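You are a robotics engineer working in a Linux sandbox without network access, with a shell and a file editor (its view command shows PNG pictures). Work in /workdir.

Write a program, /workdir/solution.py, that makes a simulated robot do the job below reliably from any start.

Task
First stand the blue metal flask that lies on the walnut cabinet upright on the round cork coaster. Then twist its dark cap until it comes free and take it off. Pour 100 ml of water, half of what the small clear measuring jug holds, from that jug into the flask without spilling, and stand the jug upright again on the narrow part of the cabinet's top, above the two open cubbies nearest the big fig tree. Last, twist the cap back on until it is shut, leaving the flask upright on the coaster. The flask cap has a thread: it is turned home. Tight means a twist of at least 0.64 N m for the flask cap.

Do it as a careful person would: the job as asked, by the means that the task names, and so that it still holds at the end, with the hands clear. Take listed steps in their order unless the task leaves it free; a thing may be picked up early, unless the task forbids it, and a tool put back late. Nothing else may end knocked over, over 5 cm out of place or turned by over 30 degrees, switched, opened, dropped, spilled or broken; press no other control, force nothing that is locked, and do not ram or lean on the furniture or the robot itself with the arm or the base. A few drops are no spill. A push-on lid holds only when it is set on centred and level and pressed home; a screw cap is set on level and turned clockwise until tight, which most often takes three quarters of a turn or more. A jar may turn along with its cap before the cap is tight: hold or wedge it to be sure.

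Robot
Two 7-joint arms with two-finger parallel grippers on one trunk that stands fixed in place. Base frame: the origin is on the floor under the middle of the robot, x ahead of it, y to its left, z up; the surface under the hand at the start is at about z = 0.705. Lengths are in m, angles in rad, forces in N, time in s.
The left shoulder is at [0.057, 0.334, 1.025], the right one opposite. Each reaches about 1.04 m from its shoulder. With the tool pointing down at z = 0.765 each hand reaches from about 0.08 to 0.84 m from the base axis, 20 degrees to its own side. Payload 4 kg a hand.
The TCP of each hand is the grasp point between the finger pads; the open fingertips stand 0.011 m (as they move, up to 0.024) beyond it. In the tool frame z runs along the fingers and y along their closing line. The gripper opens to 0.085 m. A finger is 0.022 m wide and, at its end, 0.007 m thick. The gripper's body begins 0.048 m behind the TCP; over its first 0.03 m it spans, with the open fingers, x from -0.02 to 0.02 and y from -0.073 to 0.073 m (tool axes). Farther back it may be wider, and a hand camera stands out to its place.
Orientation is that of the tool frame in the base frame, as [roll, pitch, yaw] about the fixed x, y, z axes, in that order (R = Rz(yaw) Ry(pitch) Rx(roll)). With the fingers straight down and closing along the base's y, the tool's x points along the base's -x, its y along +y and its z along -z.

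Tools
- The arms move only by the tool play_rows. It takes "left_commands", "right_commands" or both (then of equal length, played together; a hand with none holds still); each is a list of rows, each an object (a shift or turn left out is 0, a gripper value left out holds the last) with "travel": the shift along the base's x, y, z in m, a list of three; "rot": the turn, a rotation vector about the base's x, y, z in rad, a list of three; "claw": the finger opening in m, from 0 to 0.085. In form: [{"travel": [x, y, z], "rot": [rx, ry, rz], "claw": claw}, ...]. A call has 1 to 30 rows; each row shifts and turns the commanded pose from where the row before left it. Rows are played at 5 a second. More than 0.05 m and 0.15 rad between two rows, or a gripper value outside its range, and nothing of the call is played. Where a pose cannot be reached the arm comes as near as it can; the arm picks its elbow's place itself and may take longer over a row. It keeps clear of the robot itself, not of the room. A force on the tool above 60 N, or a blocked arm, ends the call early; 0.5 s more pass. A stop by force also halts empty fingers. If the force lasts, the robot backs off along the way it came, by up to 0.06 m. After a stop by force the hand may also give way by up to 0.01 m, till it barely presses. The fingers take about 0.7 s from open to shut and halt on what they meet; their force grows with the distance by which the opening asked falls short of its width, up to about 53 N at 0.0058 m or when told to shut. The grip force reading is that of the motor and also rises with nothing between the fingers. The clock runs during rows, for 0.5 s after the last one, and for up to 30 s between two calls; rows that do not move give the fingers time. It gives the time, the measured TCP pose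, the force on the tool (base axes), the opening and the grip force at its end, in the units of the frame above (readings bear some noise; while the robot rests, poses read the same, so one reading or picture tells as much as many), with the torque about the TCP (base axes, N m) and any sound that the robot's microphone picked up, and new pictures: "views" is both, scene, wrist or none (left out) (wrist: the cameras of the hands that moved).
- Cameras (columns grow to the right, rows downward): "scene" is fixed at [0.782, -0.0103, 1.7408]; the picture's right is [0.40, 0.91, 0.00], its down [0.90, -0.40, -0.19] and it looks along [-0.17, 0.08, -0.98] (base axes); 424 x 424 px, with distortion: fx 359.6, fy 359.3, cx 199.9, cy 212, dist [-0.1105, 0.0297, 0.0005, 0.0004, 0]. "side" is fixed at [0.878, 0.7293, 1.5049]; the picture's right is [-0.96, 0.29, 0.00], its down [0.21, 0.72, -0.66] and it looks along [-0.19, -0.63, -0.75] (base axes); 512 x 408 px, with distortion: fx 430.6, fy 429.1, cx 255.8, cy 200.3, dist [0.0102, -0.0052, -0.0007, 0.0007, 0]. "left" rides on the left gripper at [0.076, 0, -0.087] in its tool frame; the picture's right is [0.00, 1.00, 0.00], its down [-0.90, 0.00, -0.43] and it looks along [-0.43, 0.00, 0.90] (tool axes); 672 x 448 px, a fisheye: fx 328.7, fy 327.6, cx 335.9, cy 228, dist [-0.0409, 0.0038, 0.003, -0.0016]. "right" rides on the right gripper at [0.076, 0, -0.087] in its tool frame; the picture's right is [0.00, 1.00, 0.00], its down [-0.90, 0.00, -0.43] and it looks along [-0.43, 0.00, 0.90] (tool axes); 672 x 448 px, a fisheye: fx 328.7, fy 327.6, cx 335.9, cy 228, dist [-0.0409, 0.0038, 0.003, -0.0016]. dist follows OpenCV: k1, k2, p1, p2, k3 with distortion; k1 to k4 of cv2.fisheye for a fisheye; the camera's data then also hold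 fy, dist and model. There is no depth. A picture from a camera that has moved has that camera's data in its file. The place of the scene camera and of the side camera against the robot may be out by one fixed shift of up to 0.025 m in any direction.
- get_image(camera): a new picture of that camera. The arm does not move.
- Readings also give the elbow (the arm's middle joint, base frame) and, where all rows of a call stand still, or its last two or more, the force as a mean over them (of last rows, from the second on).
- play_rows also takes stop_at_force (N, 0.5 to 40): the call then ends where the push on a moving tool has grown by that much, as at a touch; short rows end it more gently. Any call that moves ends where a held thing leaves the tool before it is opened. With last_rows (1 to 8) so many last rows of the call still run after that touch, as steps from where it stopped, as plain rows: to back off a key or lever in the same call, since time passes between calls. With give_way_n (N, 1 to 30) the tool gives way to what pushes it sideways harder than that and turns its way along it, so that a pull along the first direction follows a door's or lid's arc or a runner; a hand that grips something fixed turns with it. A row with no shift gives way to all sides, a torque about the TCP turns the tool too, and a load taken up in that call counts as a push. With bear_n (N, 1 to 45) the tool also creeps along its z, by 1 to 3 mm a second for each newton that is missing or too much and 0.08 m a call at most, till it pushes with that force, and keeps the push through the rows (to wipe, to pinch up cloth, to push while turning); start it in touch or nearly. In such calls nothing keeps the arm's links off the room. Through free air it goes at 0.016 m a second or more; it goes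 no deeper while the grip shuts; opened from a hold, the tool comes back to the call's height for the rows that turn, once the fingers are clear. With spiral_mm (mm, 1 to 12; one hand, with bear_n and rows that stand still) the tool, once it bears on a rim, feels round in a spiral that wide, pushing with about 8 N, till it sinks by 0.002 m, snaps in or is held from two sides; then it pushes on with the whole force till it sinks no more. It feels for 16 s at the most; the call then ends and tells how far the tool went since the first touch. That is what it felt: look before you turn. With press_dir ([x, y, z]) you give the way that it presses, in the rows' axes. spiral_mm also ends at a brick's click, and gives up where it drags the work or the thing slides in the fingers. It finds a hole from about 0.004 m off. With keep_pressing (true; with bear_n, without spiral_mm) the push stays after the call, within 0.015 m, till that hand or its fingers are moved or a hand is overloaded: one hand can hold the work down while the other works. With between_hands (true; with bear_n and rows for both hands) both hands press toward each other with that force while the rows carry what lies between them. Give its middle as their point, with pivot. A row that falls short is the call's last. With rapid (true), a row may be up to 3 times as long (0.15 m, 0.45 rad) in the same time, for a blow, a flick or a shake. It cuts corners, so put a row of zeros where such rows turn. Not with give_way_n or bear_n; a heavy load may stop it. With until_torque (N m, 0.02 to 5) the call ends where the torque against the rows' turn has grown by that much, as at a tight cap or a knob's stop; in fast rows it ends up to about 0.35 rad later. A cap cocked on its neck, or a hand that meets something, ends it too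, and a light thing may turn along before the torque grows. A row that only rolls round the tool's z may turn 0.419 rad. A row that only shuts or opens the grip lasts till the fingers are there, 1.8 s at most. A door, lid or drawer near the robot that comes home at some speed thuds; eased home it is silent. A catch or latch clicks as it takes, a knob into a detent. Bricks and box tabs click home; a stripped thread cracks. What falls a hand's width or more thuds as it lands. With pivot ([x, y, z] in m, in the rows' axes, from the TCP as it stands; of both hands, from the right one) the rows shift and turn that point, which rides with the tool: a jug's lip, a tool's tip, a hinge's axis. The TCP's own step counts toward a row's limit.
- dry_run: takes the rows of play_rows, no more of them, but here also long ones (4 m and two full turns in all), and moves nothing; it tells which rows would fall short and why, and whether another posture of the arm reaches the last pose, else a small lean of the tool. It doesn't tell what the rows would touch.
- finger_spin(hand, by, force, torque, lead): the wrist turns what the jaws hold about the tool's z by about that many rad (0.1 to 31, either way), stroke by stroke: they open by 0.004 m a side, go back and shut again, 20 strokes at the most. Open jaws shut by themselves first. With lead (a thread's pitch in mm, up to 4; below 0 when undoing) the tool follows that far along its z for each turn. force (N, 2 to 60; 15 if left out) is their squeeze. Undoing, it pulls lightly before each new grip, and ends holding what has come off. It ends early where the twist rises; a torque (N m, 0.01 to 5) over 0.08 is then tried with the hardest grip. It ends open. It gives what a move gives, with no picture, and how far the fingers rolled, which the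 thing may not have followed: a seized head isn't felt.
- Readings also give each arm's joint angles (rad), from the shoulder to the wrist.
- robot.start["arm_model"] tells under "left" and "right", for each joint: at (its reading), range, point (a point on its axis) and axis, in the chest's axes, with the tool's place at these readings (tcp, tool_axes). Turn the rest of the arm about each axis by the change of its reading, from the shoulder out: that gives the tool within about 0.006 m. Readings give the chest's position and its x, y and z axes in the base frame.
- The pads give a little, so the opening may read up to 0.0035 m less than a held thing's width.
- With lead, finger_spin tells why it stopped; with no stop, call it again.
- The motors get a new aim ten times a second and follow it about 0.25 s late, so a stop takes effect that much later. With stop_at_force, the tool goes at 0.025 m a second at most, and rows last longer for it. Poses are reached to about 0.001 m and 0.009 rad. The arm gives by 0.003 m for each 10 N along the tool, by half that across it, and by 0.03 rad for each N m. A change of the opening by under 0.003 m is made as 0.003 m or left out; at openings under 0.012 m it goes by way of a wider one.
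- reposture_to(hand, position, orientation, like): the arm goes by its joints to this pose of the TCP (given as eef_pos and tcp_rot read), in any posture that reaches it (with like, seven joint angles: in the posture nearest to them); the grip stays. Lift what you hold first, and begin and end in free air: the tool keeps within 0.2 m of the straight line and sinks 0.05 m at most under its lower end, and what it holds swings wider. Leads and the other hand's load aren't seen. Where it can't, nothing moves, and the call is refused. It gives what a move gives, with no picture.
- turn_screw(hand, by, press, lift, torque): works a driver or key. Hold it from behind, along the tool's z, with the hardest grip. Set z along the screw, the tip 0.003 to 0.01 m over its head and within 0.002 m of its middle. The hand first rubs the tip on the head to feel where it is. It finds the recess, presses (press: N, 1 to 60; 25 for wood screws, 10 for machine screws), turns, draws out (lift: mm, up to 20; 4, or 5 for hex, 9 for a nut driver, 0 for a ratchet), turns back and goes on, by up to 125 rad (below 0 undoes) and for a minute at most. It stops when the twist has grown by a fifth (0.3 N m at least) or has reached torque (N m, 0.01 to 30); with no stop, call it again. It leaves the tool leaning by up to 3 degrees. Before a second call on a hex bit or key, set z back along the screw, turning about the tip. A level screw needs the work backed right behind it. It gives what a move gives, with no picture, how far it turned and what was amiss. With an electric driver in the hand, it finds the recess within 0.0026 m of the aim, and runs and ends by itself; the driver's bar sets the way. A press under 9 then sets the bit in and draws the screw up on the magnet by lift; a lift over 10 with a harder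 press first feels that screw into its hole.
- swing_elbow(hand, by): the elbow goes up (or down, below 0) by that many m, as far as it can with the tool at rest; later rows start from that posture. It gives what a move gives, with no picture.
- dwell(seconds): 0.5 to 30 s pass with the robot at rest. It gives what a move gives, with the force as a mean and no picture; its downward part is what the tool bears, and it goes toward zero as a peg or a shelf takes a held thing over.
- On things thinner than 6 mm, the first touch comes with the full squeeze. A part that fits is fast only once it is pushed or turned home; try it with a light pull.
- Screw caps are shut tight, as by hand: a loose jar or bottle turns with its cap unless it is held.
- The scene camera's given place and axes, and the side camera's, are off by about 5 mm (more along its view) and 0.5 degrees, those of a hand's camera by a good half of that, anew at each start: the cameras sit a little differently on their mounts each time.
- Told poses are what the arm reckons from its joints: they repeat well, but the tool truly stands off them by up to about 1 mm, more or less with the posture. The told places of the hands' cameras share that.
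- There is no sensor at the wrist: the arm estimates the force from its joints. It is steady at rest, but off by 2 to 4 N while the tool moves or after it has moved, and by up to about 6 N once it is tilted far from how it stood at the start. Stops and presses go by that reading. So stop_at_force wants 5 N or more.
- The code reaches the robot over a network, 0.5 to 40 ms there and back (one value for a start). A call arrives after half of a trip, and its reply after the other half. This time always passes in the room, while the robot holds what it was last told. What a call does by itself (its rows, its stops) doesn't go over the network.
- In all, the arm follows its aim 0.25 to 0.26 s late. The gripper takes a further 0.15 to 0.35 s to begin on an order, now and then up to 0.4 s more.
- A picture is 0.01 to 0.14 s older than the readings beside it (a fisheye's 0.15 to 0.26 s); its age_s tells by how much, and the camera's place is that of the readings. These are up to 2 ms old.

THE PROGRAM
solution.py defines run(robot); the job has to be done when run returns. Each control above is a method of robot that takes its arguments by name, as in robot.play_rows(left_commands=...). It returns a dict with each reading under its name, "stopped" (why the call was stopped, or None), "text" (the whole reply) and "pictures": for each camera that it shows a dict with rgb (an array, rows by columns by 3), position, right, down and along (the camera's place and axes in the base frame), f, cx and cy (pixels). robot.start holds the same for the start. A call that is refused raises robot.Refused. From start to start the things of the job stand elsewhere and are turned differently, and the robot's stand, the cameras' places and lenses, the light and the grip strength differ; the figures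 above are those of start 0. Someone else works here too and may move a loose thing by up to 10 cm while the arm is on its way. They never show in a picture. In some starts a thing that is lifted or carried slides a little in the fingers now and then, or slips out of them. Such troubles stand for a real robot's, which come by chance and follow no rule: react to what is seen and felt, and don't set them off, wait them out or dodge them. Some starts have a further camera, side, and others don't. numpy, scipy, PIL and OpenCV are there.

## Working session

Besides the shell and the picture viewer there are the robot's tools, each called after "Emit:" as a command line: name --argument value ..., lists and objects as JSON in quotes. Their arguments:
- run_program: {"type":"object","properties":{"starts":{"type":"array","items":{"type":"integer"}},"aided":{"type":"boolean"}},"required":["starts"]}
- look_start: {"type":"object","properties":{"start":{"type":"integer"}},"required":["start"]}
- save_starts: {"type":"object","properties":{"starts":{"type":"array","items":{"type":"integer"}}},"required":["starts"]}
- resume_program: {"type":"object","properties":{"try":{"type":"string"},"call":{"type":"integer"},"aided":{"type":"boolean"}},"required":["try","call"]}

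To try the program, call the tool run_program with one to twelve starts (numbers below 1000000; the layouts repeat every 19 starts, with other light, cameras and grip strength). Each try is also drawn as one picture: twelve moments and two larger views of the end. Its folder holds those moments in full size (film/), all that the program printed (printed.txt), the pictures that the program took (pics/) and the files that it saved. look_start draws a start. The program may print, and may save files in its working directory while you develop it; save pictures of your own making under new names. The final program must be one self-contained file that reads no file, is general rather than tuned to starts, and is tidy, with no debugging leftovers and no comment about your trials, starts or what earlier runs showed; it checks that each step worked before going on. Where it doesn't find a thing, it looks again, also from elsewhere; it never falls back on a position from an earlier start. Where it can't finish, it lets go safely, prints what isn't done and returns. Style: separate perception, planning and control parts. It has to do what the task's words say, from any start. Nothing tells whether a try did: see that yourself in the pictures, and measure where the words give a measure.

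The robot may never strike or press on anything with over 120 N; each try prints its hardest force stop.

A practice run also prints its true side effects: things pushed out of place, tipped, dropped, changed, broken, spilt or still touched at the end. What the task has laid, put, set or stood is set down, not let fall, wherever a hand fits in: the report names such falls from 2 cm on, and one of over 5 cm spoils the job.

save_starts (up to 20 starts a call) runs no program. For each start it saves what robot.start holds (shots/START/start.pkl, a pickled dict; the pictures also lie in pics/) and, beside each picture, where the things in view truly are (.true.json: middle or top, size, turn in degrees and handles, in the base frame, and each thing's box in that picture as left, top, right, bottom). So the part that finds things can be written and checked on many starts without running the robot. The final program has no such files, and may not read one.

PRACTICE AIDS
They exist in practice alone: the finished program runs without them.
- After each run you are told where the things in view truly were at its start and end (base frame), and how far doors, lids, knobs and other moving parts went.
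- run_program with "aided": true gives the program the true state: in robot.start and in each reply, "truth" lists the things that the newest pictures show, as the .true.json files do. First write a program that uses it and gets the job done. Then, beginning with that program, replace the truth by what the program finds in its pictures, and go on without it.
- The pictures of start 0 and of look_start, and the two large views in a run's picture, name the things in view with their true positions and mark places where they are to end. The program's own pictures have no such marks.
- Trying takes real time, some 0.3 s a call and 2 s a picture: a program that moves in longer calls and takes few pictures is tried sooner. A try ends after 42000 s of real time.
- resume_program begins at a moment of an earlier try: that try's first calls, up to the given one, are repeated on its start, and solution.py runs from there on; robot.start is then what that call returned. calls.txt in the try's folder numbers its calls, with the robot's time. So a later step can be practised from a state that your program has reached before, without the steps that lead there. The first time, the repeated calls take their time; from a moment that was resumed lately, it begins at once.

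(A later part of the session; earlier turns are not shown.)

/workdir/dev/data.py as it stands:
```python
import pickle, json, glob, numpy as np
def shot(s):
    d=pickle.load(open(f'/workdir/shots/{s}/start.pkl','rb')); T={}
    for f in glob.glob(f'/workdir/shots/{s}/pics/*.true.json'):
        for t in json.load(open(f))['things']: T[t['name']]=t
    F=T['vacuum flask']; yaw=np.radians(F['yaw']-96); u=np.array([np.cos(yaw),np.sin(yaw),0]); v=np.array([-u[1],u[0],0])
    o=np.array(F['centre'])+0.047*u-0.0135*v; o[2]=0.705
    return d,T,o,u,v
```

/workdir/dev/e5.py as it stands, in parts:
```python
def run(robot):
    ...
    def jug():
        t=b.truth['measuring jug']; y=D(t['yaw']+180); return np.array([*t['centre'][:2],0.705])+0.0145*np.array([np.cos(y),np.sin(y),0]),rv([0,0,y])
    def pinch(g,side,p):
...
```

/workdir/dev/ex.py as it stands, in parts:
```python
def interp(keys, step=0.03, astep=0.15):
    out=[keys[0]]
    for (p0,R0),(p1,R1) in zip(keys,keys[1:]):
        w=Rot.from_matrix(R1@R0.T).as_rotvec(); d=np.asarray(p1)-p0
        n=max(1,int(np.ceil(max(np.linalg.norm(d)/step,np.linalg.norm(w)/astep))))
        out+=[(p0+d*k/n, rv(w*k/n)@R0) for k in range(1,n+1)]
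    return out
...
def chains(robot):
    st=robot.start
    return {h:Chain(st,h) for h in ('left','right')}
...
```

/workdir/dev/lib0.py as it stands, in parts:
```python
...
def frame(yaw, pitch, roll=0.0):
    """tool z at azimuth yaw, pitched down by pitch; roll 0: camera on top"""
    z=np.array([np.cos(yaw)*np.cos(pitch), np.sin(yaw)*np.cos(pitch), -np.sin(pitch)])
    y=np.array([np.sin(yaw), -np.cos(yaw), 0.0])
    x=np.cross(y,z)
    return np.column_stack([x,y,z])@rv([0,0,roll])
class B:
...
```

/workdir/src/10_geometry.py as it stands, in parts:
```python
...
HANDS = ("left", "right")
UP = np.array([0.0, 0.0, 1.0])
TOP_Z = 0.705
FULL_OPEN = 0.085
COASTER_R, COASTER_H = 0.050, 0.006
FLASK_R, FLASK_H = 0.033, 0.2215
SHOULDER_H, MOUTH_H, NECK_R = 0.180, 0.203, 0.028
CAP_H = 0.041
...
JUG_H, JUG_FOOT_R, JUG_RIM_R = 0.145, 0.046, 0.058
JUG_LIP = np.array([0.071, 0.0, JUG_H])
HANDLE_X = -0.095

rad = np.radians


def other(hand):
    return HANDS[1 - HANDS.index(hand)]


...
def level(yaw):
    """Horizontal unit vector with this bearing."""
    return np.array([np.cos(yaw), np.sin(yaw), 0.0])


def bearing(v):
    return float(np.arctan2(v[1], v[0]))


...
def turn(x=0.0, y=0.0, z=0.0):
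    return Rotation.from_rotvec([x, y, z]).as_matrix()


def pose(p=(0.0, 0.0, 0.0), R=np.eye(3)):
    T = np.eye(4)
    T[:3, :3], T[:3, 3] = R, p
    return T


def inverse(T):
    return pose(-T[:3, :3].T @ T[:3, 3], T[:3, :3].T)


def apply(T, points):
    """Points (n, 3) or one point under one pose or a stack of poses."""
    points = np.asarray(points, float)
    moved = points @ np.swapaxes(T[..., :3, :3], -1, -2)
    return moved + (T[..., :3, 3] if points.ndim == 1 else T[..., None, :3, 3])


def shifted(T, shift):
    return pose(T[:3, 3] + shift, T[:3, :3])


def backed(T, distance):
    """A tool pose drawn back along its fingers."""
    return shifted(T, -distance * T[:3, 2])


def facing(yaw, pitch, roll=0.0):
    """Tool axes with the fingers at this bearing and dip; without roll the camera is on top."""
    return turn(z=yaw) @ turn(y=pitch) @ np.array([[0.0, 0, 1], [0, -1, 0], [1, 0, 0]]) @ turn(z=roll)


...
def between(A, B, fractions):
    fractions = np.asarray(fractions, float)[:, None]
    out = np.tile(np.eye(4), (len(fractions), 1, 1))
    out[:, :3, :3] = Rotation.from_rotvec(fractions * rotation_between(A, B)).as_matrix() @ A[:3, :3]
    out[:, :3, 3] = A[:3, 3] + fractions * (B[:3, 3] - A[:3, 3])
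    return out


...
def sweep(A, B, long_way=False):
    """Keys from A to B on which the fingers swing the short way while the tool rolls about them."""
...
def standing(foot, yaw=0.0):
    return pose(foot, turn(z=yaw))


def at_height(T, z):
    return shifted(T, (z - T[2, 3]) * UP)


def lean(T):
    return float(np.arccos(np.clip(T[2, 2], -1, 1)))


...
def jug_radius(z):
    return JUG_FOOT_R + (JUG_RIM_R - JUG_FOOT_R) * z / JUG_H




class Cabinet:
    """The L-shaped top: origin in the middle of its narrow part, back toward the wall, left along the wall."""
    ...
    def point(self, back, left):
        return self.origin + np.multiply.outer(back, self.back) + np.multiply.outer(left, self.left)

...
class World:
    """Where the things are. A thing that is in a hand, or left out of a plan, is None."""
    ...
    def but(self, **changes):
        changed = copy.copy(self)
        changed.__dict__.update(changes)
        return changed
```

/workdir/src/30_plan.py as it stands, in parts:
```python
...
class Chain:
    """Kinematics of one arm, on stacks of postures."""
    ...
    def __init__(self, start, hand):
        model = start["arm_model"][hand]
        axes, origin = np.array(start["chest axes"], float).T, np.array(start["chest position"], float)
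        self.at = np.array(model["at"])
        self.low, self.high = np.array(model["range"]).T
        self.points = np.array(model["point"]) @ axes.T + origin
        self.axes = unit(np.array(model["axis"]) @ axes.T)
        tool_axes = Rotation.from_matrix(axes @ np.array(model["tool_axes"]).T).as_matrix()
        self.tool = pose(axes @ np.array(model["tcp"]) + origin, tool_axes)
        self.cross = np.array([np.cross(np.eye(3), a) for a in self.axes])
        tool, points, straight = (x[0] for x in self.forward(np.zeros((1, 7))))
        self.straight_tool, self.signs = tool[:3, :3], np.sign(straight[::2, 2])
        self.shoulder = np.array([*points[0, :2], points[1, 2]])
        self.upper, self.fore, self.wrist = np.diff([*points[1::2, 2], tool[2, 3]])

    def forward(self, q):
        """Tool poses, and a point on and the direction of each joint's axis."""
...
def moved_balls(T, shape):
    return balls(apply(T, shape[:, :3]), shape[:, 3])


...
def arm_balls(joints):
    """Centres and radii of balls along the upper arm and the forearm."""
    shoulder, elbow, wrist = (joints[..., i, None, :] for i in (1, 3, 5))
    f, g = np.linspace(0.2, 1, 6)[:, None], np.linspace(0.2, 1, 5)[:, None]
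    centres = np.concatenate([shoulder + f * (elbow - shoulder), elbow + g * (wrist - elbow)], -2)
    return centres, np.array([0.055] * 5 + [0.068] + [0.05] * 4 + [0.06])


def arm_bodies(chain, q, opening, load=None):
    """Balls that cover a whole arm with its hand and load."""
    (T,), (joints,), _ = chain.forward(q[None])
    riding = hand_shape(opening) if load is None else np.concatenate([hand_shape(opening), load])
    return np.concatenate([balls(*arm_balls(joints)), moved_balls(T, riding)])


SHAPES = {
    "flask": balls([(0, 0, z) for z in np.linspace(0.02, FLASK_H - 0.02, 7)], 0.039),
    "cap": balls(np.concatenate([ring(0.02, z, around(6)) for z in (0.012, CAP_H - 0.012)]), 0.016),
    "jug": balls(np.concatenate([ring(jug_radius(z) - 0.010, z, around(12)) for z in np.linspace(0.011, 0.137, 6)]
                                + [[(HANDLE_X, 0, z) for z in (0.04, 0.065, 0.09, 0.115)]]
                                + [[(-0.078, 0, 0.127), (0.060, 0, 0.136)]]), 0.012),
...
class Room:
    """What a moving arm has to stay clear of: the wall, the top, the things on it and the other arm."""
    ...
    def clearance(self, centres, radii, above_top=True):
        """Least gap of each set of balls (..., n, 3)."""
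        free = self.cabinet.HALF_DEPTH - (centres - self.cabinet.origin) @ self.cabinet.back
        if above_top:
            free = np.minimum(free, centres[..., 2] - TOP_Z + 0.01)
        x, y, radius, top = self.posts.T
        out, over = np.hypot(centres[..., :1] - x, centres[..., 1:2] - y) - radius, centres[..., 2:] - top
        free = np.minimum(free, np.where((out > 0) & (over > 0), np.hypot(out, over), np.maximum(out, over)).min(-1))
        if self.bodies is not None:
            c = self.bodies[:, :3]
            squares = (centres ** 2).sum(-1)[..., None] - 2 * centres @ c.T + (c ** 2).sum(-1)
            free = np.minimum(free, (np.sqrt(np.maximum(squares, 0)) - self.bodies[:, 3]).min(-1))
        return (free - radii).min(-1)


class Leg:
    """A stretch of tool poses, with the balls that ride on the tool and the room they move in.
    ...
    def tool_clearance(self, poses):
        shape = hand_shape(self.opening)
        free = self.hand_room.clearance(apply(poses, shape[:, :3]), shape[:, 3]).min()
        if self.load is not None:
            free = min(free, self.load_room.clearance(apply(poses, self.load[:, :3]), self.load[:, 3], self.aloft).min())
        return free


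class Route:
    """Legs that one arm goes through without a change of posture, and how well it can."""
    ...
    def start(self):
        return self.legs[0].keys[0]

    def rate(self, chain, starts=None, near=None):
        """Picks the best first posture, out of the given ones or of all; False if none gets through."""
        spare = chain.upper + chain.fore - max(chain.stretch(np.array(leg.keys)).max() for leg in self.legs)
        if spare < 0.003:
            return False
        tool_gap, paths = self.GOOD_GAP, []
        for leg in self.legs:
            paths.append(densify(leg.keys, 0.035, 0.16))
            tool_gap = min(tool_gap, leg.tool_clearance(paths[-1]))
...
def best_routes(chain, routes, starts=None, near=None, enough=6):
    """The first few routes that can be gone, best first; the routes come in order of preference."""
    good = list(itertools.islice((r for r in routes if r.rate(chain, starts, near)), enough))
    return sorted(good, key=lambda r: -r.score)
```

```bash
cd /workdir && sed -i 's/centres\[..., 2\] - TOP_Z + 0.01)/centres[..., 2] - TOP_Z + 0.005)/' src/30_plan.py && cat > src/35_moves.py <<'E'
# ----------------------------------------------------------------------------------------------
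# Planning: grips, and the routes for each part of the job
# ----------------------------------------------------------------------------------------------

class Grip:
    """How a hand takes a thing: the tool's pose in the thing's frame, the opening before, and the width held."""

    def __init__(self, thing, tool, opening, width, cost=0.0, from_above=False):
        self.thing, self.tool, self.opening, self.width = thing, tool, opening, width
        self.cost, self.from_above = cost, from_above

    @property
    def load(self):
        return moved_balls(inverse(self.tool), SHAPES[self.thing])

    def before(self, T):
        return shifted(T, 0.07 * UP) if self.from_above else backed(T, 0.10)

    def slid_to(self, tool):
        return Grip(self.thing, tool, self.opening, self.width, self.cost, self.from_above)


def spread(step, limit):
    """Angles about zero, the smallest first."""
    return rad(sorted(range(-limit, limit + 1, step), key=abs))


def round_grips(thing, height, pitches):
    return [Grip(thing, pose(height * UP, facing(0, rad(pitch))), FULL_OPEN, 2 * FLASK_R, 0.1 * rank)
            for rank, pitch in enumerate(pitches)]


def handle_grip(yaw, pitch, height, opening, width, cost):
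    return Grip("jug", backed(pose((HANDLE_X, 0, height), facing(rad(yaw), rad(pitch))), 0.006), opening, width, cost)


def rim_grip(angle, side, pitch):
    on_wall = pose((jug_radius(0.128), 0, 0.134), turn(y=rad(5)) @ facing(side * np.pi / 2, rad(pitch)))
    return Grip("jug", pose(R=turn(z=rad(angle))) @ on_wall, 0.04, 0.007, 0.3 + (60 - pitch) / 50, from_above=True)


STAND_GRIPS = round_grips("flask", 0.14, (20, 30, 10, 40, 0))
HOLD_GRIPS = round_grips("flask", 0.06, (12, 22, 32))
CAP_GRIPS = round_grips("cap", CAP_H - 0.0185, (30, 20, 45, 10, 60))
POUR_GRIPS = [handle_grip(yaw, pitch, 0.085, 0.032, 0.010, 0.1 * rank)
              for rank, pitch in enumerate((20, 10, 30)) for yaw in (-90, 90)]
JUG_GRIPS = ([handle_grip(0, pitch, 0.10, 0.05, 0.021, 0.0) for pitch in (30, 15, 50)] + POUR_GRIPS
             + [rim_grip(sign * angle, side, pitch) for pitch in (60, 50, 75) for angle in range(50, 151, 20)
                for sign in (1, -1) for side in (1, -1)])

POUR_READY, POUR_STEEPEST = rad(55), rad(82)


def cap_seat(flask):
    return flask @ pose((FLASK_H - CAP_H) * UP)


def pouring_pose(flask, azimuth, tilt):
    """The jug at this tilt: its lip closes in on the mouth, and stays over it once water can run."""
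    tilts = (0, rad(40), POUR_READY)
    short, above = np.interp(tilt, tilts, (0.075, 0.035, 0.008)), np.interp(tilt, tilts, (0.045, 0.035, 0.020))
    R = turn(z=azimuth) @ turn(y=tilt)
    return pose(flask[:3, 3] + (MOUTH_H + above) * UP - short * level(azimuth) - R @ JUG_LIP, R)


class Planner:
    """Routes for one arm in a given world, past the given bodies of the other arm."""

    def __init__(self, chain, world, bodies=None):
        self.chain, self.world, self.bodies = chain, world, bodies

    def room(self, **changes):
        return Room(self.world.but(**changes), self.bodies)

    def heading(self, point):
        return bearing(point - self.chain.shoulder)

    def feasible(self, *legs):
        return Route(legs).rate(self.chain)

    def reach(self, grip, place):
        T = place @ grip.tool
        return Leg([grip.before(T), T], self.room(**{grip.thing: place}), grip.opening,
                   hand_room=self.room(**{grip.thing: None}))

    def leave(self, grip, place):
        leg = self.reach(grip, place)
        leg.keys.reverse()
        return leg

    def carry(self, grip, places, aloft=False):
        return Leg([P @ grip.tool for P in places], self.room(**{grip.thing: None}), grip.width, grip.load, aloft=aloft)

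    def upright_ways(self, A, B):
        """Places of a thing on its way from A to B: straight, by a detour toward the arm, or over everything."""
        low = max(A[2, 3], B[2, 3], TOP_Z + 0.05)
        a, b = at_height(A, low), at_height(B, low)
        middle = between(a, b, [0.5])[0]
        yield 0.0, [A, a, b, B]
        for detour in (0.10, 0.20):
            yield detour, [A, a, shifted(middle, -detour * level(self.heading(middle[:3, 3]))), b, B]
        yield 0.4, [A, at_height(A, TOP_Z + 0.28), at_height(B, TOP_Z + 0.28), B]

    def turned_places(self, grip, foot, step, limit):
        """Upright places at this foot, by how far they turn the hand from the arm's own heading."""
        for offset in spread(step, limit):
            yield abs(offset), standing(foot, self.heading(foot) + offset - bearing(grip.tool[:3, 2]))

    def looks(self, target, distance, dips, opening=FULL_OPEN, load=None):
        """Poses whose camera looks at the target from this distance, about this steeply."""
        for offset, (rank, dip), roll in itertools.product(spread(30, 60), enumerate(rad(dips)), (0, np.pi)):
            R = facing(self.heading(target) + offset, dip - np.cos(roll) * CAMERA_DIP, roll)
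            T = pose(target - R @ (CAMERA_AT + distance * CAMERA_ALONG), R)
            yield Route([Leg([T], self.room(), opening, load)], 0.3 * abs(offset) + 0.2 * rank)

    def stand_ups(self, grip, start):
        """Legs that take the held flask from wherever it is onto the coaster, and the hand away from it."""
        T = start @ grip.tool
        for (turned, goal), height, long_way in itertools.product(
                self.turned_places(grip, self.world.coaster, 15, 45), (0.25, 0.33), (False, True)):
            swing = sweep(at_height(T, TOP_Z + height), at_height(goal @ grip.tool, TOP_Z + height), long_way)
            places = [key @ inverse(grip.tool) for key in swing]
            yield Route([self.carry(grip, [start, places[0]]), self.carry(grip, places, aloft=True),
                         self.carry(grip, [places[-1], goal]), self.leave(grip, goal)],
                        grip.cost + 0.3 * turned, grip=grip, goal=goal)

    def flask_moves(self):
        """Take the flask, lying or standing, and stand it on the coaster."""
        flask = self.world.flask
        lying = lean(flask) > rad(45)
        for grip in STAND_GRIPS:
            for place in [flask] if lying else [P for _, P in self.turned_places(grip, flask[:3, 3], 20, 40)]:
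                take = self.reach(grip, place)
                if self.feasible(take):
                    for route in best_routes(self.chain, (r.after(take) for r in self.stand_ups(grip, place)), enough=3):
                        yield route

    def holds(self, station=None):
        """Take the standing flask low on its body; with a station, also carry it there."""
        for grip in HOLD_GRIPS:
            for turned, place in self.turned_places(grip, self.world.flask[:3, 3], 15, 60):
                take = self.reach(grip, place)
                if station is None:
                    yield Route([take], grip.cost + 0.2 * turned, grip=grip, place=place, goal=place)
                elif self.feasible(take):
                    yield from (r.after(take, place=place) for r in self.puts(grip, place, [station], False))

    def twists(self, grips):
        """Strokes about the flask's axis from one turn of the hand to another, and the cap's way off its seat."""
        flask, bare = self.world.flask, self.room(flask=None)
        opened = self.room(capped=False)
        heading = self.heading(flask[:3, 3])
        for width, grip, middle in itertools.product(rad([90, 70, 50, 35, 25]), grips, spread(10, 60)):
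            yaws = heading + middle + width * np.linspace(-0.5, 0.5, 5)
            keys = [cap_seat(standing(flask[:3, 3], yaw)) @ grip.tool for yaw in yaws]
            lifted = shifted(keys[-1], 0.05 * UP)
            yield Route([Leg([grip.before(keys[0])] + keys, self.room(), FULL_OPEN, hand_room=bare),
                         Leg([keys[-1], lifted], opened, grip.width, grip.load, bare, bare),
                         Leg([lifted, shifted(lifted, -0.13 * level(yaws[-1]))], opened, grip.width, grip.load)],
                        grip.cost + (np.pi / 2 - width) + 0.2 * abs(middle), grip=grip, yaws=(yaws[0], yaws[-1]))

    def tilt(self, grip, azimuth):
        places = [pouring_pose(self.world.flask, azimuth, tilt) for tilt in (0, rad(40), POUR_READY, POUR_STEEPEST)]
        return Leg([P @ grip.tool for P in places], self.room(jug=None), grip.width, grip.load,
                   load_room=self.room(jug=None, flask=None))

    def tilts(self, grip, start):
        """Bring the held jug to the flask and tip it."""
        for turned, place in self.turned_places(grip, self.world.flask[:3, 3], 12, 72):
            azimuth = bearing(place[:3, 0])
            tilt = self.tilt(grip, azimuth)
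            if self.feasible(tilt):
                for detour, way in self.upright_ways(start, pouring_pose(self.world.flask, azimuth, 0)):
                    yield Route([self.carry(grip, way), tilt], grip.cost + detour + 0.1 * turned,
                                grip=grip, azimuth=azimuth)

    def pours(self):
        """Take the jug where it stands and pour from it."""
        for grip in POUR_GRIPS:
            take = self.reach(grip, self.world.jug)
            if self.feasible(take):
                yield from best_routes(self.chain, (r.after(take) for r in self.tilts(grip, self.world.jug)), enough=4)

    def puts(self, grip, start, feet, leave=True):
        """Stand the held thing on one of these spots."""
        for rank, foot in enumerate(feet):
            for turned, goal in self.turned_places(grip, foot, 20, 60):
                end = self.leave(grip, goal)
                if self.feasible(self.carry(grip, [goal]), end):
                    for detour, way in self.upright_ways(start, goal):
                        yield Route([self.carry(grip, way)] + [end] * leave,
                                    grip.cost + detour + 0.2 * turned + 0.03 * rank, grip=grip, goal=goal)

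    def free_spots(self, thing, margin, narrow_only=False):
        """Spots on the top where this thing would stand well clear of all else."""
        spots = self.world.cabinet.spots(margin, narrow_only)
        radius = JUG_RIM_R if thing == "jug" else FLASK_R
        gaps = self.room(**{thing: None}).clearance((spots + 0.03 * UP)[:, None], radius, False)
        return spots[(gaps > 0.04) & (np.linalg.norm(spots - self.world.coaster, axis=1) > COASTER_R + radius + 0.05)]

    def stagings(self, pourer):
        """Move the jug to a place and a turn from which the pourer can take it by the handle and pour."""
        jug = self.world.jug
        takes = best_routes(self.chain, (Route([self.reach(g, jug)], g.cost, grip=g) for g in JUG_GRIPS), enough=12)
        handy = pourer.chain.shoulder + 0.68 * level(pourer.heading(self.world.coaster) - pourer.chain.inward * rad(22))
        spots = sorted(self.free_spots("jug", 0.085), key=lambda spot: np.linalg.norm((spot - handy)[:2]))
        for foot, side in itertools.product(spots[:40:4], POUR_GRIPS[:2]):
            for turned, goal in pourer.turned_places(side, foot, 25, 75):
                moves = (Route([take.legs[0], self.carry(take.grip, way), self.leave(take.grip, goal)],
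                               take.cost + detour + 0.2 * turned, grip=take.grip, goal=goal)
                         for take in takes[:6] if self.feasible(self.leave(take.grip, goal))
                         for detour, way in self.upright_ways(jug, goal))
                for move in best_routes(self.chain, moves, enough=3)[:1]:
                    pour = next(Planner(pourer.chain, pourer.world.but(jug=goal), pourer.bodies).pours(), None)
                    if pour:
                        move.score += pour.score
                        yield move

    def transit(self, q, T, route, opening, load):
        """A way from the posture q and pose T to the route's start: ("rows", poses) or ("joints", postures)."""
        room = route.legs[0].room
        for long_way, rise in itertools.product((False, True), (0.0, 0.12)):
            top = max(T[2, 3], route.start[2, 3]) + rise
            ends = (at_height(T, top), at_height(route.start, top)) if rise else (T, route.start)
            keys = [T, *sweep(*ends, long_way), route.start]
            whole = Route([Leg(keys, room, opening, load), *route.legs], route.cost)
            if whole.rate(self.chain, q) and whole.score > route.score - 0.8:
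                return "rows", keys
        for lift in (0.0, 0.2, 0.4, 0.6):
            raised = lift * np.eye(7)[1]
            stops = [q, q - raised, route.first - raised, route.first] if lift else [q, route.first]
            path = np.concatenate([np.linspace(a, b, 25) for a, b in zip(stops, stops[1:])])
            tools, joints, _ = self.chain.forward(path)
            leg = Leg([], room, opening, load)
            least = min(leg.tool_clearance(tools[[0, -1]]) - 0.005, 0.05)
            if leg.tool_clearance(tools) > least and room.clearance(*arm_balls(joints)).min() > 0.02:
                return "joints", stops
        return None
E
python3 - <<'E'
p='/workdir/src/30_plan.py'; s=open(p).read()
s=s.replace('''    def rate(self, chain, starts''','''    def after(self, leg, **details):
        self.legs = [leg, *self.legs]
        self.__dict__.update(details)
        return self

    def rate(self, chain, starts''')
s=s.replace('''        self.upper, self.fore, self.wrist =''','''        self.inward = -np.sign(self.shoulder[1])
        self.upper, self.fore, self.wrist =''')
open(p,'w').write(s)
p='/workdir/src/10_geometry.py'; s=open(p).read()
s=s.replace('''rad = np.radians
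''','''rad = np.radians

# The hand's camera in the tool frame.
CAMERA_AT, CAMERA_DIP = np.array([0.076, 0.0, -0.087]), rad(25.5)
CAMERA_ALONG = np.array([-np.sin(CAMERA_DIP), 0.0, np.cos(CAMERA_DIP)])
''')
open(p,'w').write(s)
E
cat > dev/study.py <<'E'
import sys,time; sys.path.insert(0,'/workdir/dev')
for f in ('00_head','10_geometry','30_plan','35_moves'): exec(compile(open(f'/workdir/src/{f}.py').read(),f,'exec'))
from data import shot
def truth_world(s):
    d,T,o,u,v=shot(s)
    w=World(Cabinet(o,u,[(*(o+0.01*u-0.6*v)[:2],0.11,0.76)]))
    w.coaster=np.array([*T['coaster']['centre'][:2],0.711])
    t=T['measuring jug']; y=rad(t['yaw']+180); w.jug=standing(np.array([*t['centre'][:2],TOP_Z])+0.0145*level(y),y)
    F=T['vacuum flask']; a=level(rad(F['yaw']+90)); c=np.array(F['centre'])
    w.flask=pose(c-0.1015*a,np.column_stack([-UP,np.cross(a,-UP),a]))
    return d,w
def twist_plan(chains,w,holder,station=None):
    out=[]
    for hold in best_routes(chains[holder],Planner(chains[holder],w).holds(station),enough=5):
        b=arm_bodies(chains[holder],hold.last,hold.grip.width); ch=chains[other(holder)]
        for tw in best_routes(ch,Planner(ch,w.but(flask=hold.goal),b).twists(CAP_GRIPS),enough=4)[:1]: out.append((hold.score+tw.score,hold,tw))
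    return max(out,key=lambda x:x[0]) if out else None
D=np.degrees
def pit(g): return D(-np.arcsin(g.tool[2,2]))
if __name__=='__main__':
  for s in map(int,sys.argv[1:]) if sys.argv[1:] else range(19):
    d,w=truth_world(s); ch={h:Chain(d,h) for h in HANDS}; t0=time.time(); L='%2d'%s
    r=sorted(itertools.islice(Planner(ch['left'],w).flask_moves(),6),key=lambda r:-r.score)
    L+=' stand '+('p%.0f %.1f'%(pit(r[0].grip),r[0].score) if r else 'NONE')+' (%.0fs)'%(time.time()-t0); t0=time.time()
    w2=w.but(flask=standing(w.coaster)); tp=twist_plan(ch,w2,'right')
    L+=' | twist '+('hold p%.0f %.1f tw p%.0f w%.0f %.1f'%(pit(tp[1].grip),tp[1].score,pit(tp[2].grip),D(tp[2].yaws[1]-tp[2].yaws[0]),tp[2].score) if tp else 'NONE')+' (%.0fs)'%(time.time()-t0); t0=time.time()
    h='left' if s==12 else 'right'; w3=w2.but(capped=False); P=Planner(ch[h],w3)
    po=sorted(P.pours(),key=lambda r:-r.score)
    L+=' | pour '+('%.1f'%po[0].score if po else 'none')+' (%.0fs)'%(time.time()-t0); t0=time.time()
    for tag,ww in (('late',w3),('early',w)):
        st=sorted(itertools.islice(Planner(ch[h],ww).stagings(P),3),key=lambda r:-r.score)
        L+=' | %s '%tag+('%.1f %s'%(st[0].score,'rim' if st[0].grip.from_above else 'h%.0f'%D(bearing(st[0].grip.tool[:3,2]))) if st else 'NONE')+' (%.0fs)'%(time.time()-t0); t0=time.time()
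        if st: break
    if st: po=sorted(Planner(ch[h],w3.but(jug=st[0].goal)).pours(),key=lambda r:-r.score)
    if po:
        p=po[0]; c=w.cabinet; sp=sorted(P.free_spots('jug',0.085,True),key=lambda x:np.linalg.norm(x-c.point(0,0.05)))
        back=Route([Leg(p.legs[-1].keys[::-1],p.legs[-1].room,0.01)]); back.rate(ch[h],p.last)
        pu=best_routes(ch[h],P.puts(p.grip,pouring_pose(w3.flask,p.azimuth,0),sp),back.last,enough=6)
        L+=' | az %.0f side%.0f put '%(D(p.azimuth),D(bearing(p.grip.tool[:3,2])))+('%.1f u%.2f v%.2f'%(pu[0].score,(pu[0].goal[:3,3]-c.origin)@c.back,(pu[0].goal[:3,3]-c.origin)@c.left) if pu else 'NONE')+' (%.0fs)'%(time.time()-t0)
    print(L,flush=True)
E
export OMP_NUM_THREADS=1 OPENBLAS_NUM_THREADS=1; (timeout 550 python3 dev/study.py 0 1 2 3 4 5 6 7 8 > /tmp/s1.txt 2>&1 &) ; timeout 550 python3 dev/study.py 9 10 11 12 13 14 15 16 17 18 > /tmp/s2.txt 2>&1; sleep 5; cat /tmp/s1.txt /tmp/s2.txt
```

```text
 0 stand p30 3.2 (0s) | twist hold p12 3.4 tw p30 w90 3.4 (1s) | pour none (0s) | late 7.3 h0 (1s) | az 119 side-90 put 3.0 u0.00 v-0.05 (1s)
 1 stand p30 3.2 (0s) | twist hold p12 3.5 tw p30 w50 2.5 (1s) | pour none (0s) | late 7.5 rim (1s) | az 108 side-90 put 3.3 u0.00 v0.10 (1s)
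 2 stand p30 3.2 (0s) | twist hold p12 3.6 tw p30 w90 3.4 (1s) | pour none (0s) | late NONE (0s) | early 7.4 h90 (1s) | az -66 side90 put 3.8 u0.00 v0.05 (1s)
 3 stand p20 3.3 (0s) | twist hold p12 3.6 tw p30 w90 3.4 (1s) | pour none (0s) | late 6.3 h0 (1s) | az 99 side-90 put 3.4 u-0.05 v0.05 (1s)
 4 stand p20 3.3 (0s) | twist hold p12 3.6 tw p20 w70 2.9 (1s) | pour none (0s) | late NONE (0s) | early NONE (1s)
 5 stand p20 3.3 (0s) | twist hold p12 3.5 tw p45 w70 2.8 (1s) | pour 3.6 (0s) | late 7.5 h90 (1s) | az -66 side90 put 3.9 u0.00 v0.05 (1s)
 6 stand p20 2.5 (0s) | twist NONE (0s) | pour 3.6 (0s) | late 7.4 h-90 (1s) | az 106 side-90 put 3.1 u0.00 v0.05 (1s)
 7 stand p20 3.3 (0s) | twist hold p12 3.6 tw p30 w90 3.4 (1s) | pour none (0s) | late 7.0 rim (1s) | az -63 side90 put 3.9 u0.00 v0.05 (1s)
 8 stand p20 3.3 (0s) | twist hold p12 3.6 tw p30 w90 3.4 (1s) | pour none (0s) | late NONE (3s) | early NONE (3s)
 9 stand p20 3.3 (0s) | twist hold p12 3.5 tw p30 w50 2.6 (0s) | pour none (0s) | late 6.4 rim (1s) | az 109 side-90 put 3.1 u-0.05 v0.05 (1s)
10 stand p20 3.3 (0s) | twist hold p12 3.6 tw p30 w35 2.1 (0s) | pour none (0s) | late 6.0 rim (1s) | az 98 side-90 put 3.1 u0.00 v0.05 (1s)
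11 stand p20 3.3 (0s) | twist hold p12 3.1 tw p45 w90 3.2 (1s) | pour none (0s) | late 7.0 h0 (1s) | az 105 side-90 put 3.3 u-0.05 v0.05 (1s)
12 stand p20 3.2 (0s) | twist NONE (0s) | pour 3.1 (1s) | late 6.8 rim (1s) | az 121 side-90 put 3.3 u0.00 v0.05 (1s)
13 stand p20 3.3 (0s) | twist hold p12 3.7 tw p30 w50 2.6 (1s) | pour none (0s) | late 7.3 rim (1s) | az 112 side-90 put 2.6 u0.00 v0.15 (1s)
14 stand p20 3.3 (0s) | twist hold p12 3.6 tw p30 w90 3.4 (1s) | pour none (0s) | late 6.7 rim (1s) | az 116 side-90 put 3.1 u-0.05 v0.10 (1s)
15 stand p20 3.3 (0s) | twist hold p12 3.7 tw p30 w90 3.4 (1s) | pour none (0s) | late 7.0 rim (1s) | az 104 side-90 put 3.3 u0.00 v0.00 (1s)
16 stand p20 3.3 (0s) | twist hold p12 3.6 tw p30 w90 3.4 (1s) | pour 3.8 (0s) | late 7.6 h-90 (1s) | az 112 side-90 put 3.0 u0.05 v-0.05 (1s)
17 stand p20 3.3 (0s) | twist hold p12 3.6 tw p30 w90 3.3 (1s) | pour none (0s) | late 7.3 h0 (1s) | az 117 side-90 put 3.1 u-0.05 v0.05 (1s)
18 stand p20 3.3 (0s) | twist hold p12 3.6 tw p30 w90 3.4 (1s) | pour 3.9 (0s) | late 7.6 h-90 (1s) | az 112 side-90 put 2.9 u0.05 v-0.05 (1s)
```

```bash
cd /workdir && python3 - <<'E'
p='/workdir/src/30_plan.py'; s=open(p).read()
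s=s.replace('''            free = min(free, self.load_room.clearance(apply(poses, self.load[:, :3]), self.load[:, 3], self.aloft).min())
        return free''','''            gaps = self.load_room.clearance(apply(poses, self.load[:, :3]), self.load[:, 3], self.aloft)
            stood_close = 0 if self.aloft else max(0, 0.013 - gaps[0])
            free = min(free, gaps.min() + stood_close)
        return free''')
open(p,'w').write(s)
p='/workdir/src/35_moves.py'; s=open(p).read()
s=s.replace('''        a, b = at_height(A, low), at_height(B, low)
''','''        off_wall = -0.01 * self.world.cabinet.back * (A[2, 3] < TOP_Z + 0.02)
        a, b = shifted(at_height(A, low), off_wall), at_height(B, low)
''')
s=s.replace("yield 0.4, [A, at_height(A, TOP_Z + 0.28), at_height(B, TOP_Z + 0.28), B]","yield 0.4, [A, a, at_height(a, TOP_Z + 0.28), at_height(B, TOP_Z + 0.28), B]")
open(p,'w').write(s)
E
export OMP_NUM_THREADS=1 OPENBLAS_NUM_THREADS=1; python3 dev/study.py 4 8; cat > /tmp/t.py <<'E'
import sys; sys.path.insert(0,'/workdir/dev')
from study import *
for s in (6,12,10,1):
    d,w=truth_world(s); ch={h:Chain(d,h) for h in HANDS}
    w2=w.but(flask=standing(w.coaster))
    for holder in HANDS:
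        tp=twist_plan(ch,w2,holder); P=Planner(ch[holder],w2)
        print(s,holder,'coaster',tp and (pit(tp[1].grip),tp[1].score,pit(tp[2].grip),D(tp[2].yaws),tp[2].score), 'holds',len(best_routes(ch[holder],P.holds())))
        sp=P.free_spots('flask',0.07); sp=sorted(sp,key=lambda x:max(np.linalg.norm((x-c.shoulder)[:2]) for c in ch.values()))
        for st in sp[:12:3]:
            t0=time.time(); tp=twist_plan(ch,w2,holder,st)
            print('   ',st.round(2),tp and (pit(tp[1].grip),round(tp[1].score,1),pit(tp[2].grip),D(tp[2].yaws).round(),round(tp[2].score,1)),'%.1fs'%(time.time()-t0))
E
python3 /tmp/t.py
```

```text
 4 stand p20 3.3 (0s) | twist hold p12 3.6 tw p20 w70 2.9 (1s) | pour none (0s) | late NONE (0s) | early 6.8 h0 (1s) | az 102 side-90 put 3.5 u0.00 v0.05 (1s)
 8 stand p20 3.3 (0s) | twist hold p12 3.6 tw p30 w90 3.4 (1s) | pour none (0s) | late 5.8 rim (1s) | az 111 side-90 put 3.4 u0.00 v0.05 (1s)
6 left coaster (np.float64(12.0), np.float64(2.8719699828252843), np.float64(29.999999999999996), array([-1.56789855, 33.43210145]), np.float64(2.4398686329708275)) holds 3
    [ 0.41 -0.33  0.7 ] (np.float64(12.0), np.float64(2.3), np.float64(59.99999999999999), array([25., 95.]), np.float64(1.8)) 4.7s
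    [ 0.51 -0.33  0.7 ] (np.float64(12.0), np.float64(2.4), np.float64(59.99999999999999), array([-45.,  45.]), np.float64(3.0)) 1.9s
    [ 0.56 -0.33  0.7 ] (np.float64(12.0), np.float64(2.4), np.float64(45.00000000000001), array([-35.,  55.]), np.float64(2.8)) 1.1s
    [0.81 0.07 0.7 ] (np.float64(12.0), np.float64(2.7), np.float64(29.999999999999996), array([-17.,  73.]), np.float64(3.4)) 0.6s
6 right coaster None holds 0
    [ 0.41 -0.33  0.7 ] None 0.0s
    [ 0.51 -0.33  0.7 ] None 0.0s
    [ 0.56 -0.33  0.7 ] None 0.0s
    [0.81 0.07 0.7 ] None 0.0s
12 left coaster None holds 6
    [0.52 0.06 0.7 ] (np.float64(12.0), np.float64(2.9), np.float64(45.00000000000001), array([-15.,  75.]), np.float64(3.1)) 1.0s
    [0.56 0.09 0.7 ] (np.float64(12.0), np.float64(2.9), np.float64(45.00000000000001), array([-5., 85.]), np.float64(3.2)) 0.8s
    [0.59 0.13 0.7 ] (np.float64(12.0), np.float64(2.9), np.float64(29.999999999999996), array([-4., 86.]), np.float64(3.4)) 0.8s
    [0.63 0.16 0.7 ] (np.float64(12.0), np.float64(2.9), np.float64(29.999999999999996), array([-4., 86.]), np.float64(3.4)) 0.8s
12 right coaster None holds 0
    [0.52 0.06 0.7 ] None 0.0s
    [0.56 0.09 0.7 ] None 0.0s
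    [0.59 0.13 0.7 ] None 0.0s
    [0.63 0.16 0.7 ] None 0.0s
10 left coaster (np.float64(12.0), np.float64(3.5883538616116946), np.float64(19.999999999999996), array([-4.91864536, 45.08135464]), np.float64(2.565500995070308)) holds 6
    [ 0.36 -0.33  0.7 ] (np.float64(12.0), np.float64(3.4), np.float64(59.99999999999999), array([42., 77.]), np.float64(1.2)) 5.8s
    [ 0.46 -0.33  0.7 ] (np.float64(12.0), np.float64(3.3), np.float64(59.99999999999999), array([-45.,  45.]), np.float64(2.5)) 1.6s
    [ 0.41 -0.38  0.7 ] (np.float64(12.0), np.float64(3.2), np.float64(59.99999999999999), array([17., 87.]), np.float64(1.8)) 5.1s
    [ 0.76 -0.08  0.7 ] (np.float64(12.0), np.float64(3.4), np.float64(29.999999999999996), array([-25.,  65.]), np.float64(3.4)) 0.6s
10 right coaster (np.float64(12.0), np.float64(3.5886571580562316), np.float64(29.999999999999996), array([-37.81905013,  -2.81905013]), np.float64(2.13297469594995)) holds 3
    [ 0.36 -0.33  0.7 ] (np.float64(12.0), np.float64(2.6), np.float64(29.999999999999996), array([-131.,  -81.]), np.float64(2.6)) 2.3s
    [ 0.46 -0.33  0.7 ] (np.float64(12.0), np.float64(2.7), np.float64(59.99999999999999), array([-104.,  -34.]), np.float64(2.5)) 2.3s
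    [ 0.41 -0.38  0.7 ] (np.float64(12.0), np.float64(2.4), np.float64(29.999999999999996), array([-119.,  -69.]), np.float64(2.7)) 2.2s
    [ 0.76 -0.08  0.7 ] (np.float64(12.0), np.float64(3.4), np.float64(29.999999999999996), array([-75.,  15.]), np.float64(3.4)) 0.8s
1 left coaster (np.float64(12.0), np.float64(3.5450313917350402), np.float64(29.999999999999996), array([-26.98324508,  63.01675492]), np.float64(3.389462356375817)) holds 6
    [ 0.41 -0.38  0.7 ] (np.float64(12.0), np.float64(3.3), np.float64(59.99999999999999), array([17., 87.]), np.float64(1.8)) 5.6s
    [ 0.51 -0.38  0.7 ] (np.float64(12.0), np.float64(3.3), np.float64(59.99999999999999), array([-52.,  38.]), np.float64(3.0)) 2.0s
    [ 0.56 -0.38  0.7 ] (np.float64(12.0), np.float64(3.3), np.float64(45.00000000000001), array([-51.,  39.]), np.float64(2.9)) 1.3s
    [ 0.51 -0.43  0.7 ] (np.float64(12.0), np.float64(3.3), np.float64(45.00000000000001), array([-58.,  32.]), np.float64(2.5)) 1.3s
1 right coaster (np.float64(12.0), np.float64(3.5487780939005167), np.float64(29.999999999999996), array([-62.32132028, -12.32132028]), np.float64(2.465687069702122)) holds 6
    [ 0.41 -0.38  0.7 ] (np.float64(12.0), np.float64(2.3), np.float64(29.999999999999996), array([-119.,  -69.]), np.float64(2.7)) 1.7s
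    [ 0.51 -0.38  0.7 ] (np.float64(12.0), np.float64(2.4), np.float64(29.999999999999996), array([-93., -23.]), np.float64(2.6)) 0.9s
    [ 0.56 -0.38  0.7 ] (np.float64(12.0), np.float64(2.8), np.float64(19.999999999999996), array([-100.,  -30.]), np.float64(2.7)) 0.8s
    [ 0.51 -0.43  0.7 ] (np.float64(12.0), np.float64(2.4), np.float64(19.999999999999996), array([-94., -24.]), np.float64(2.6)) 0.7s
```

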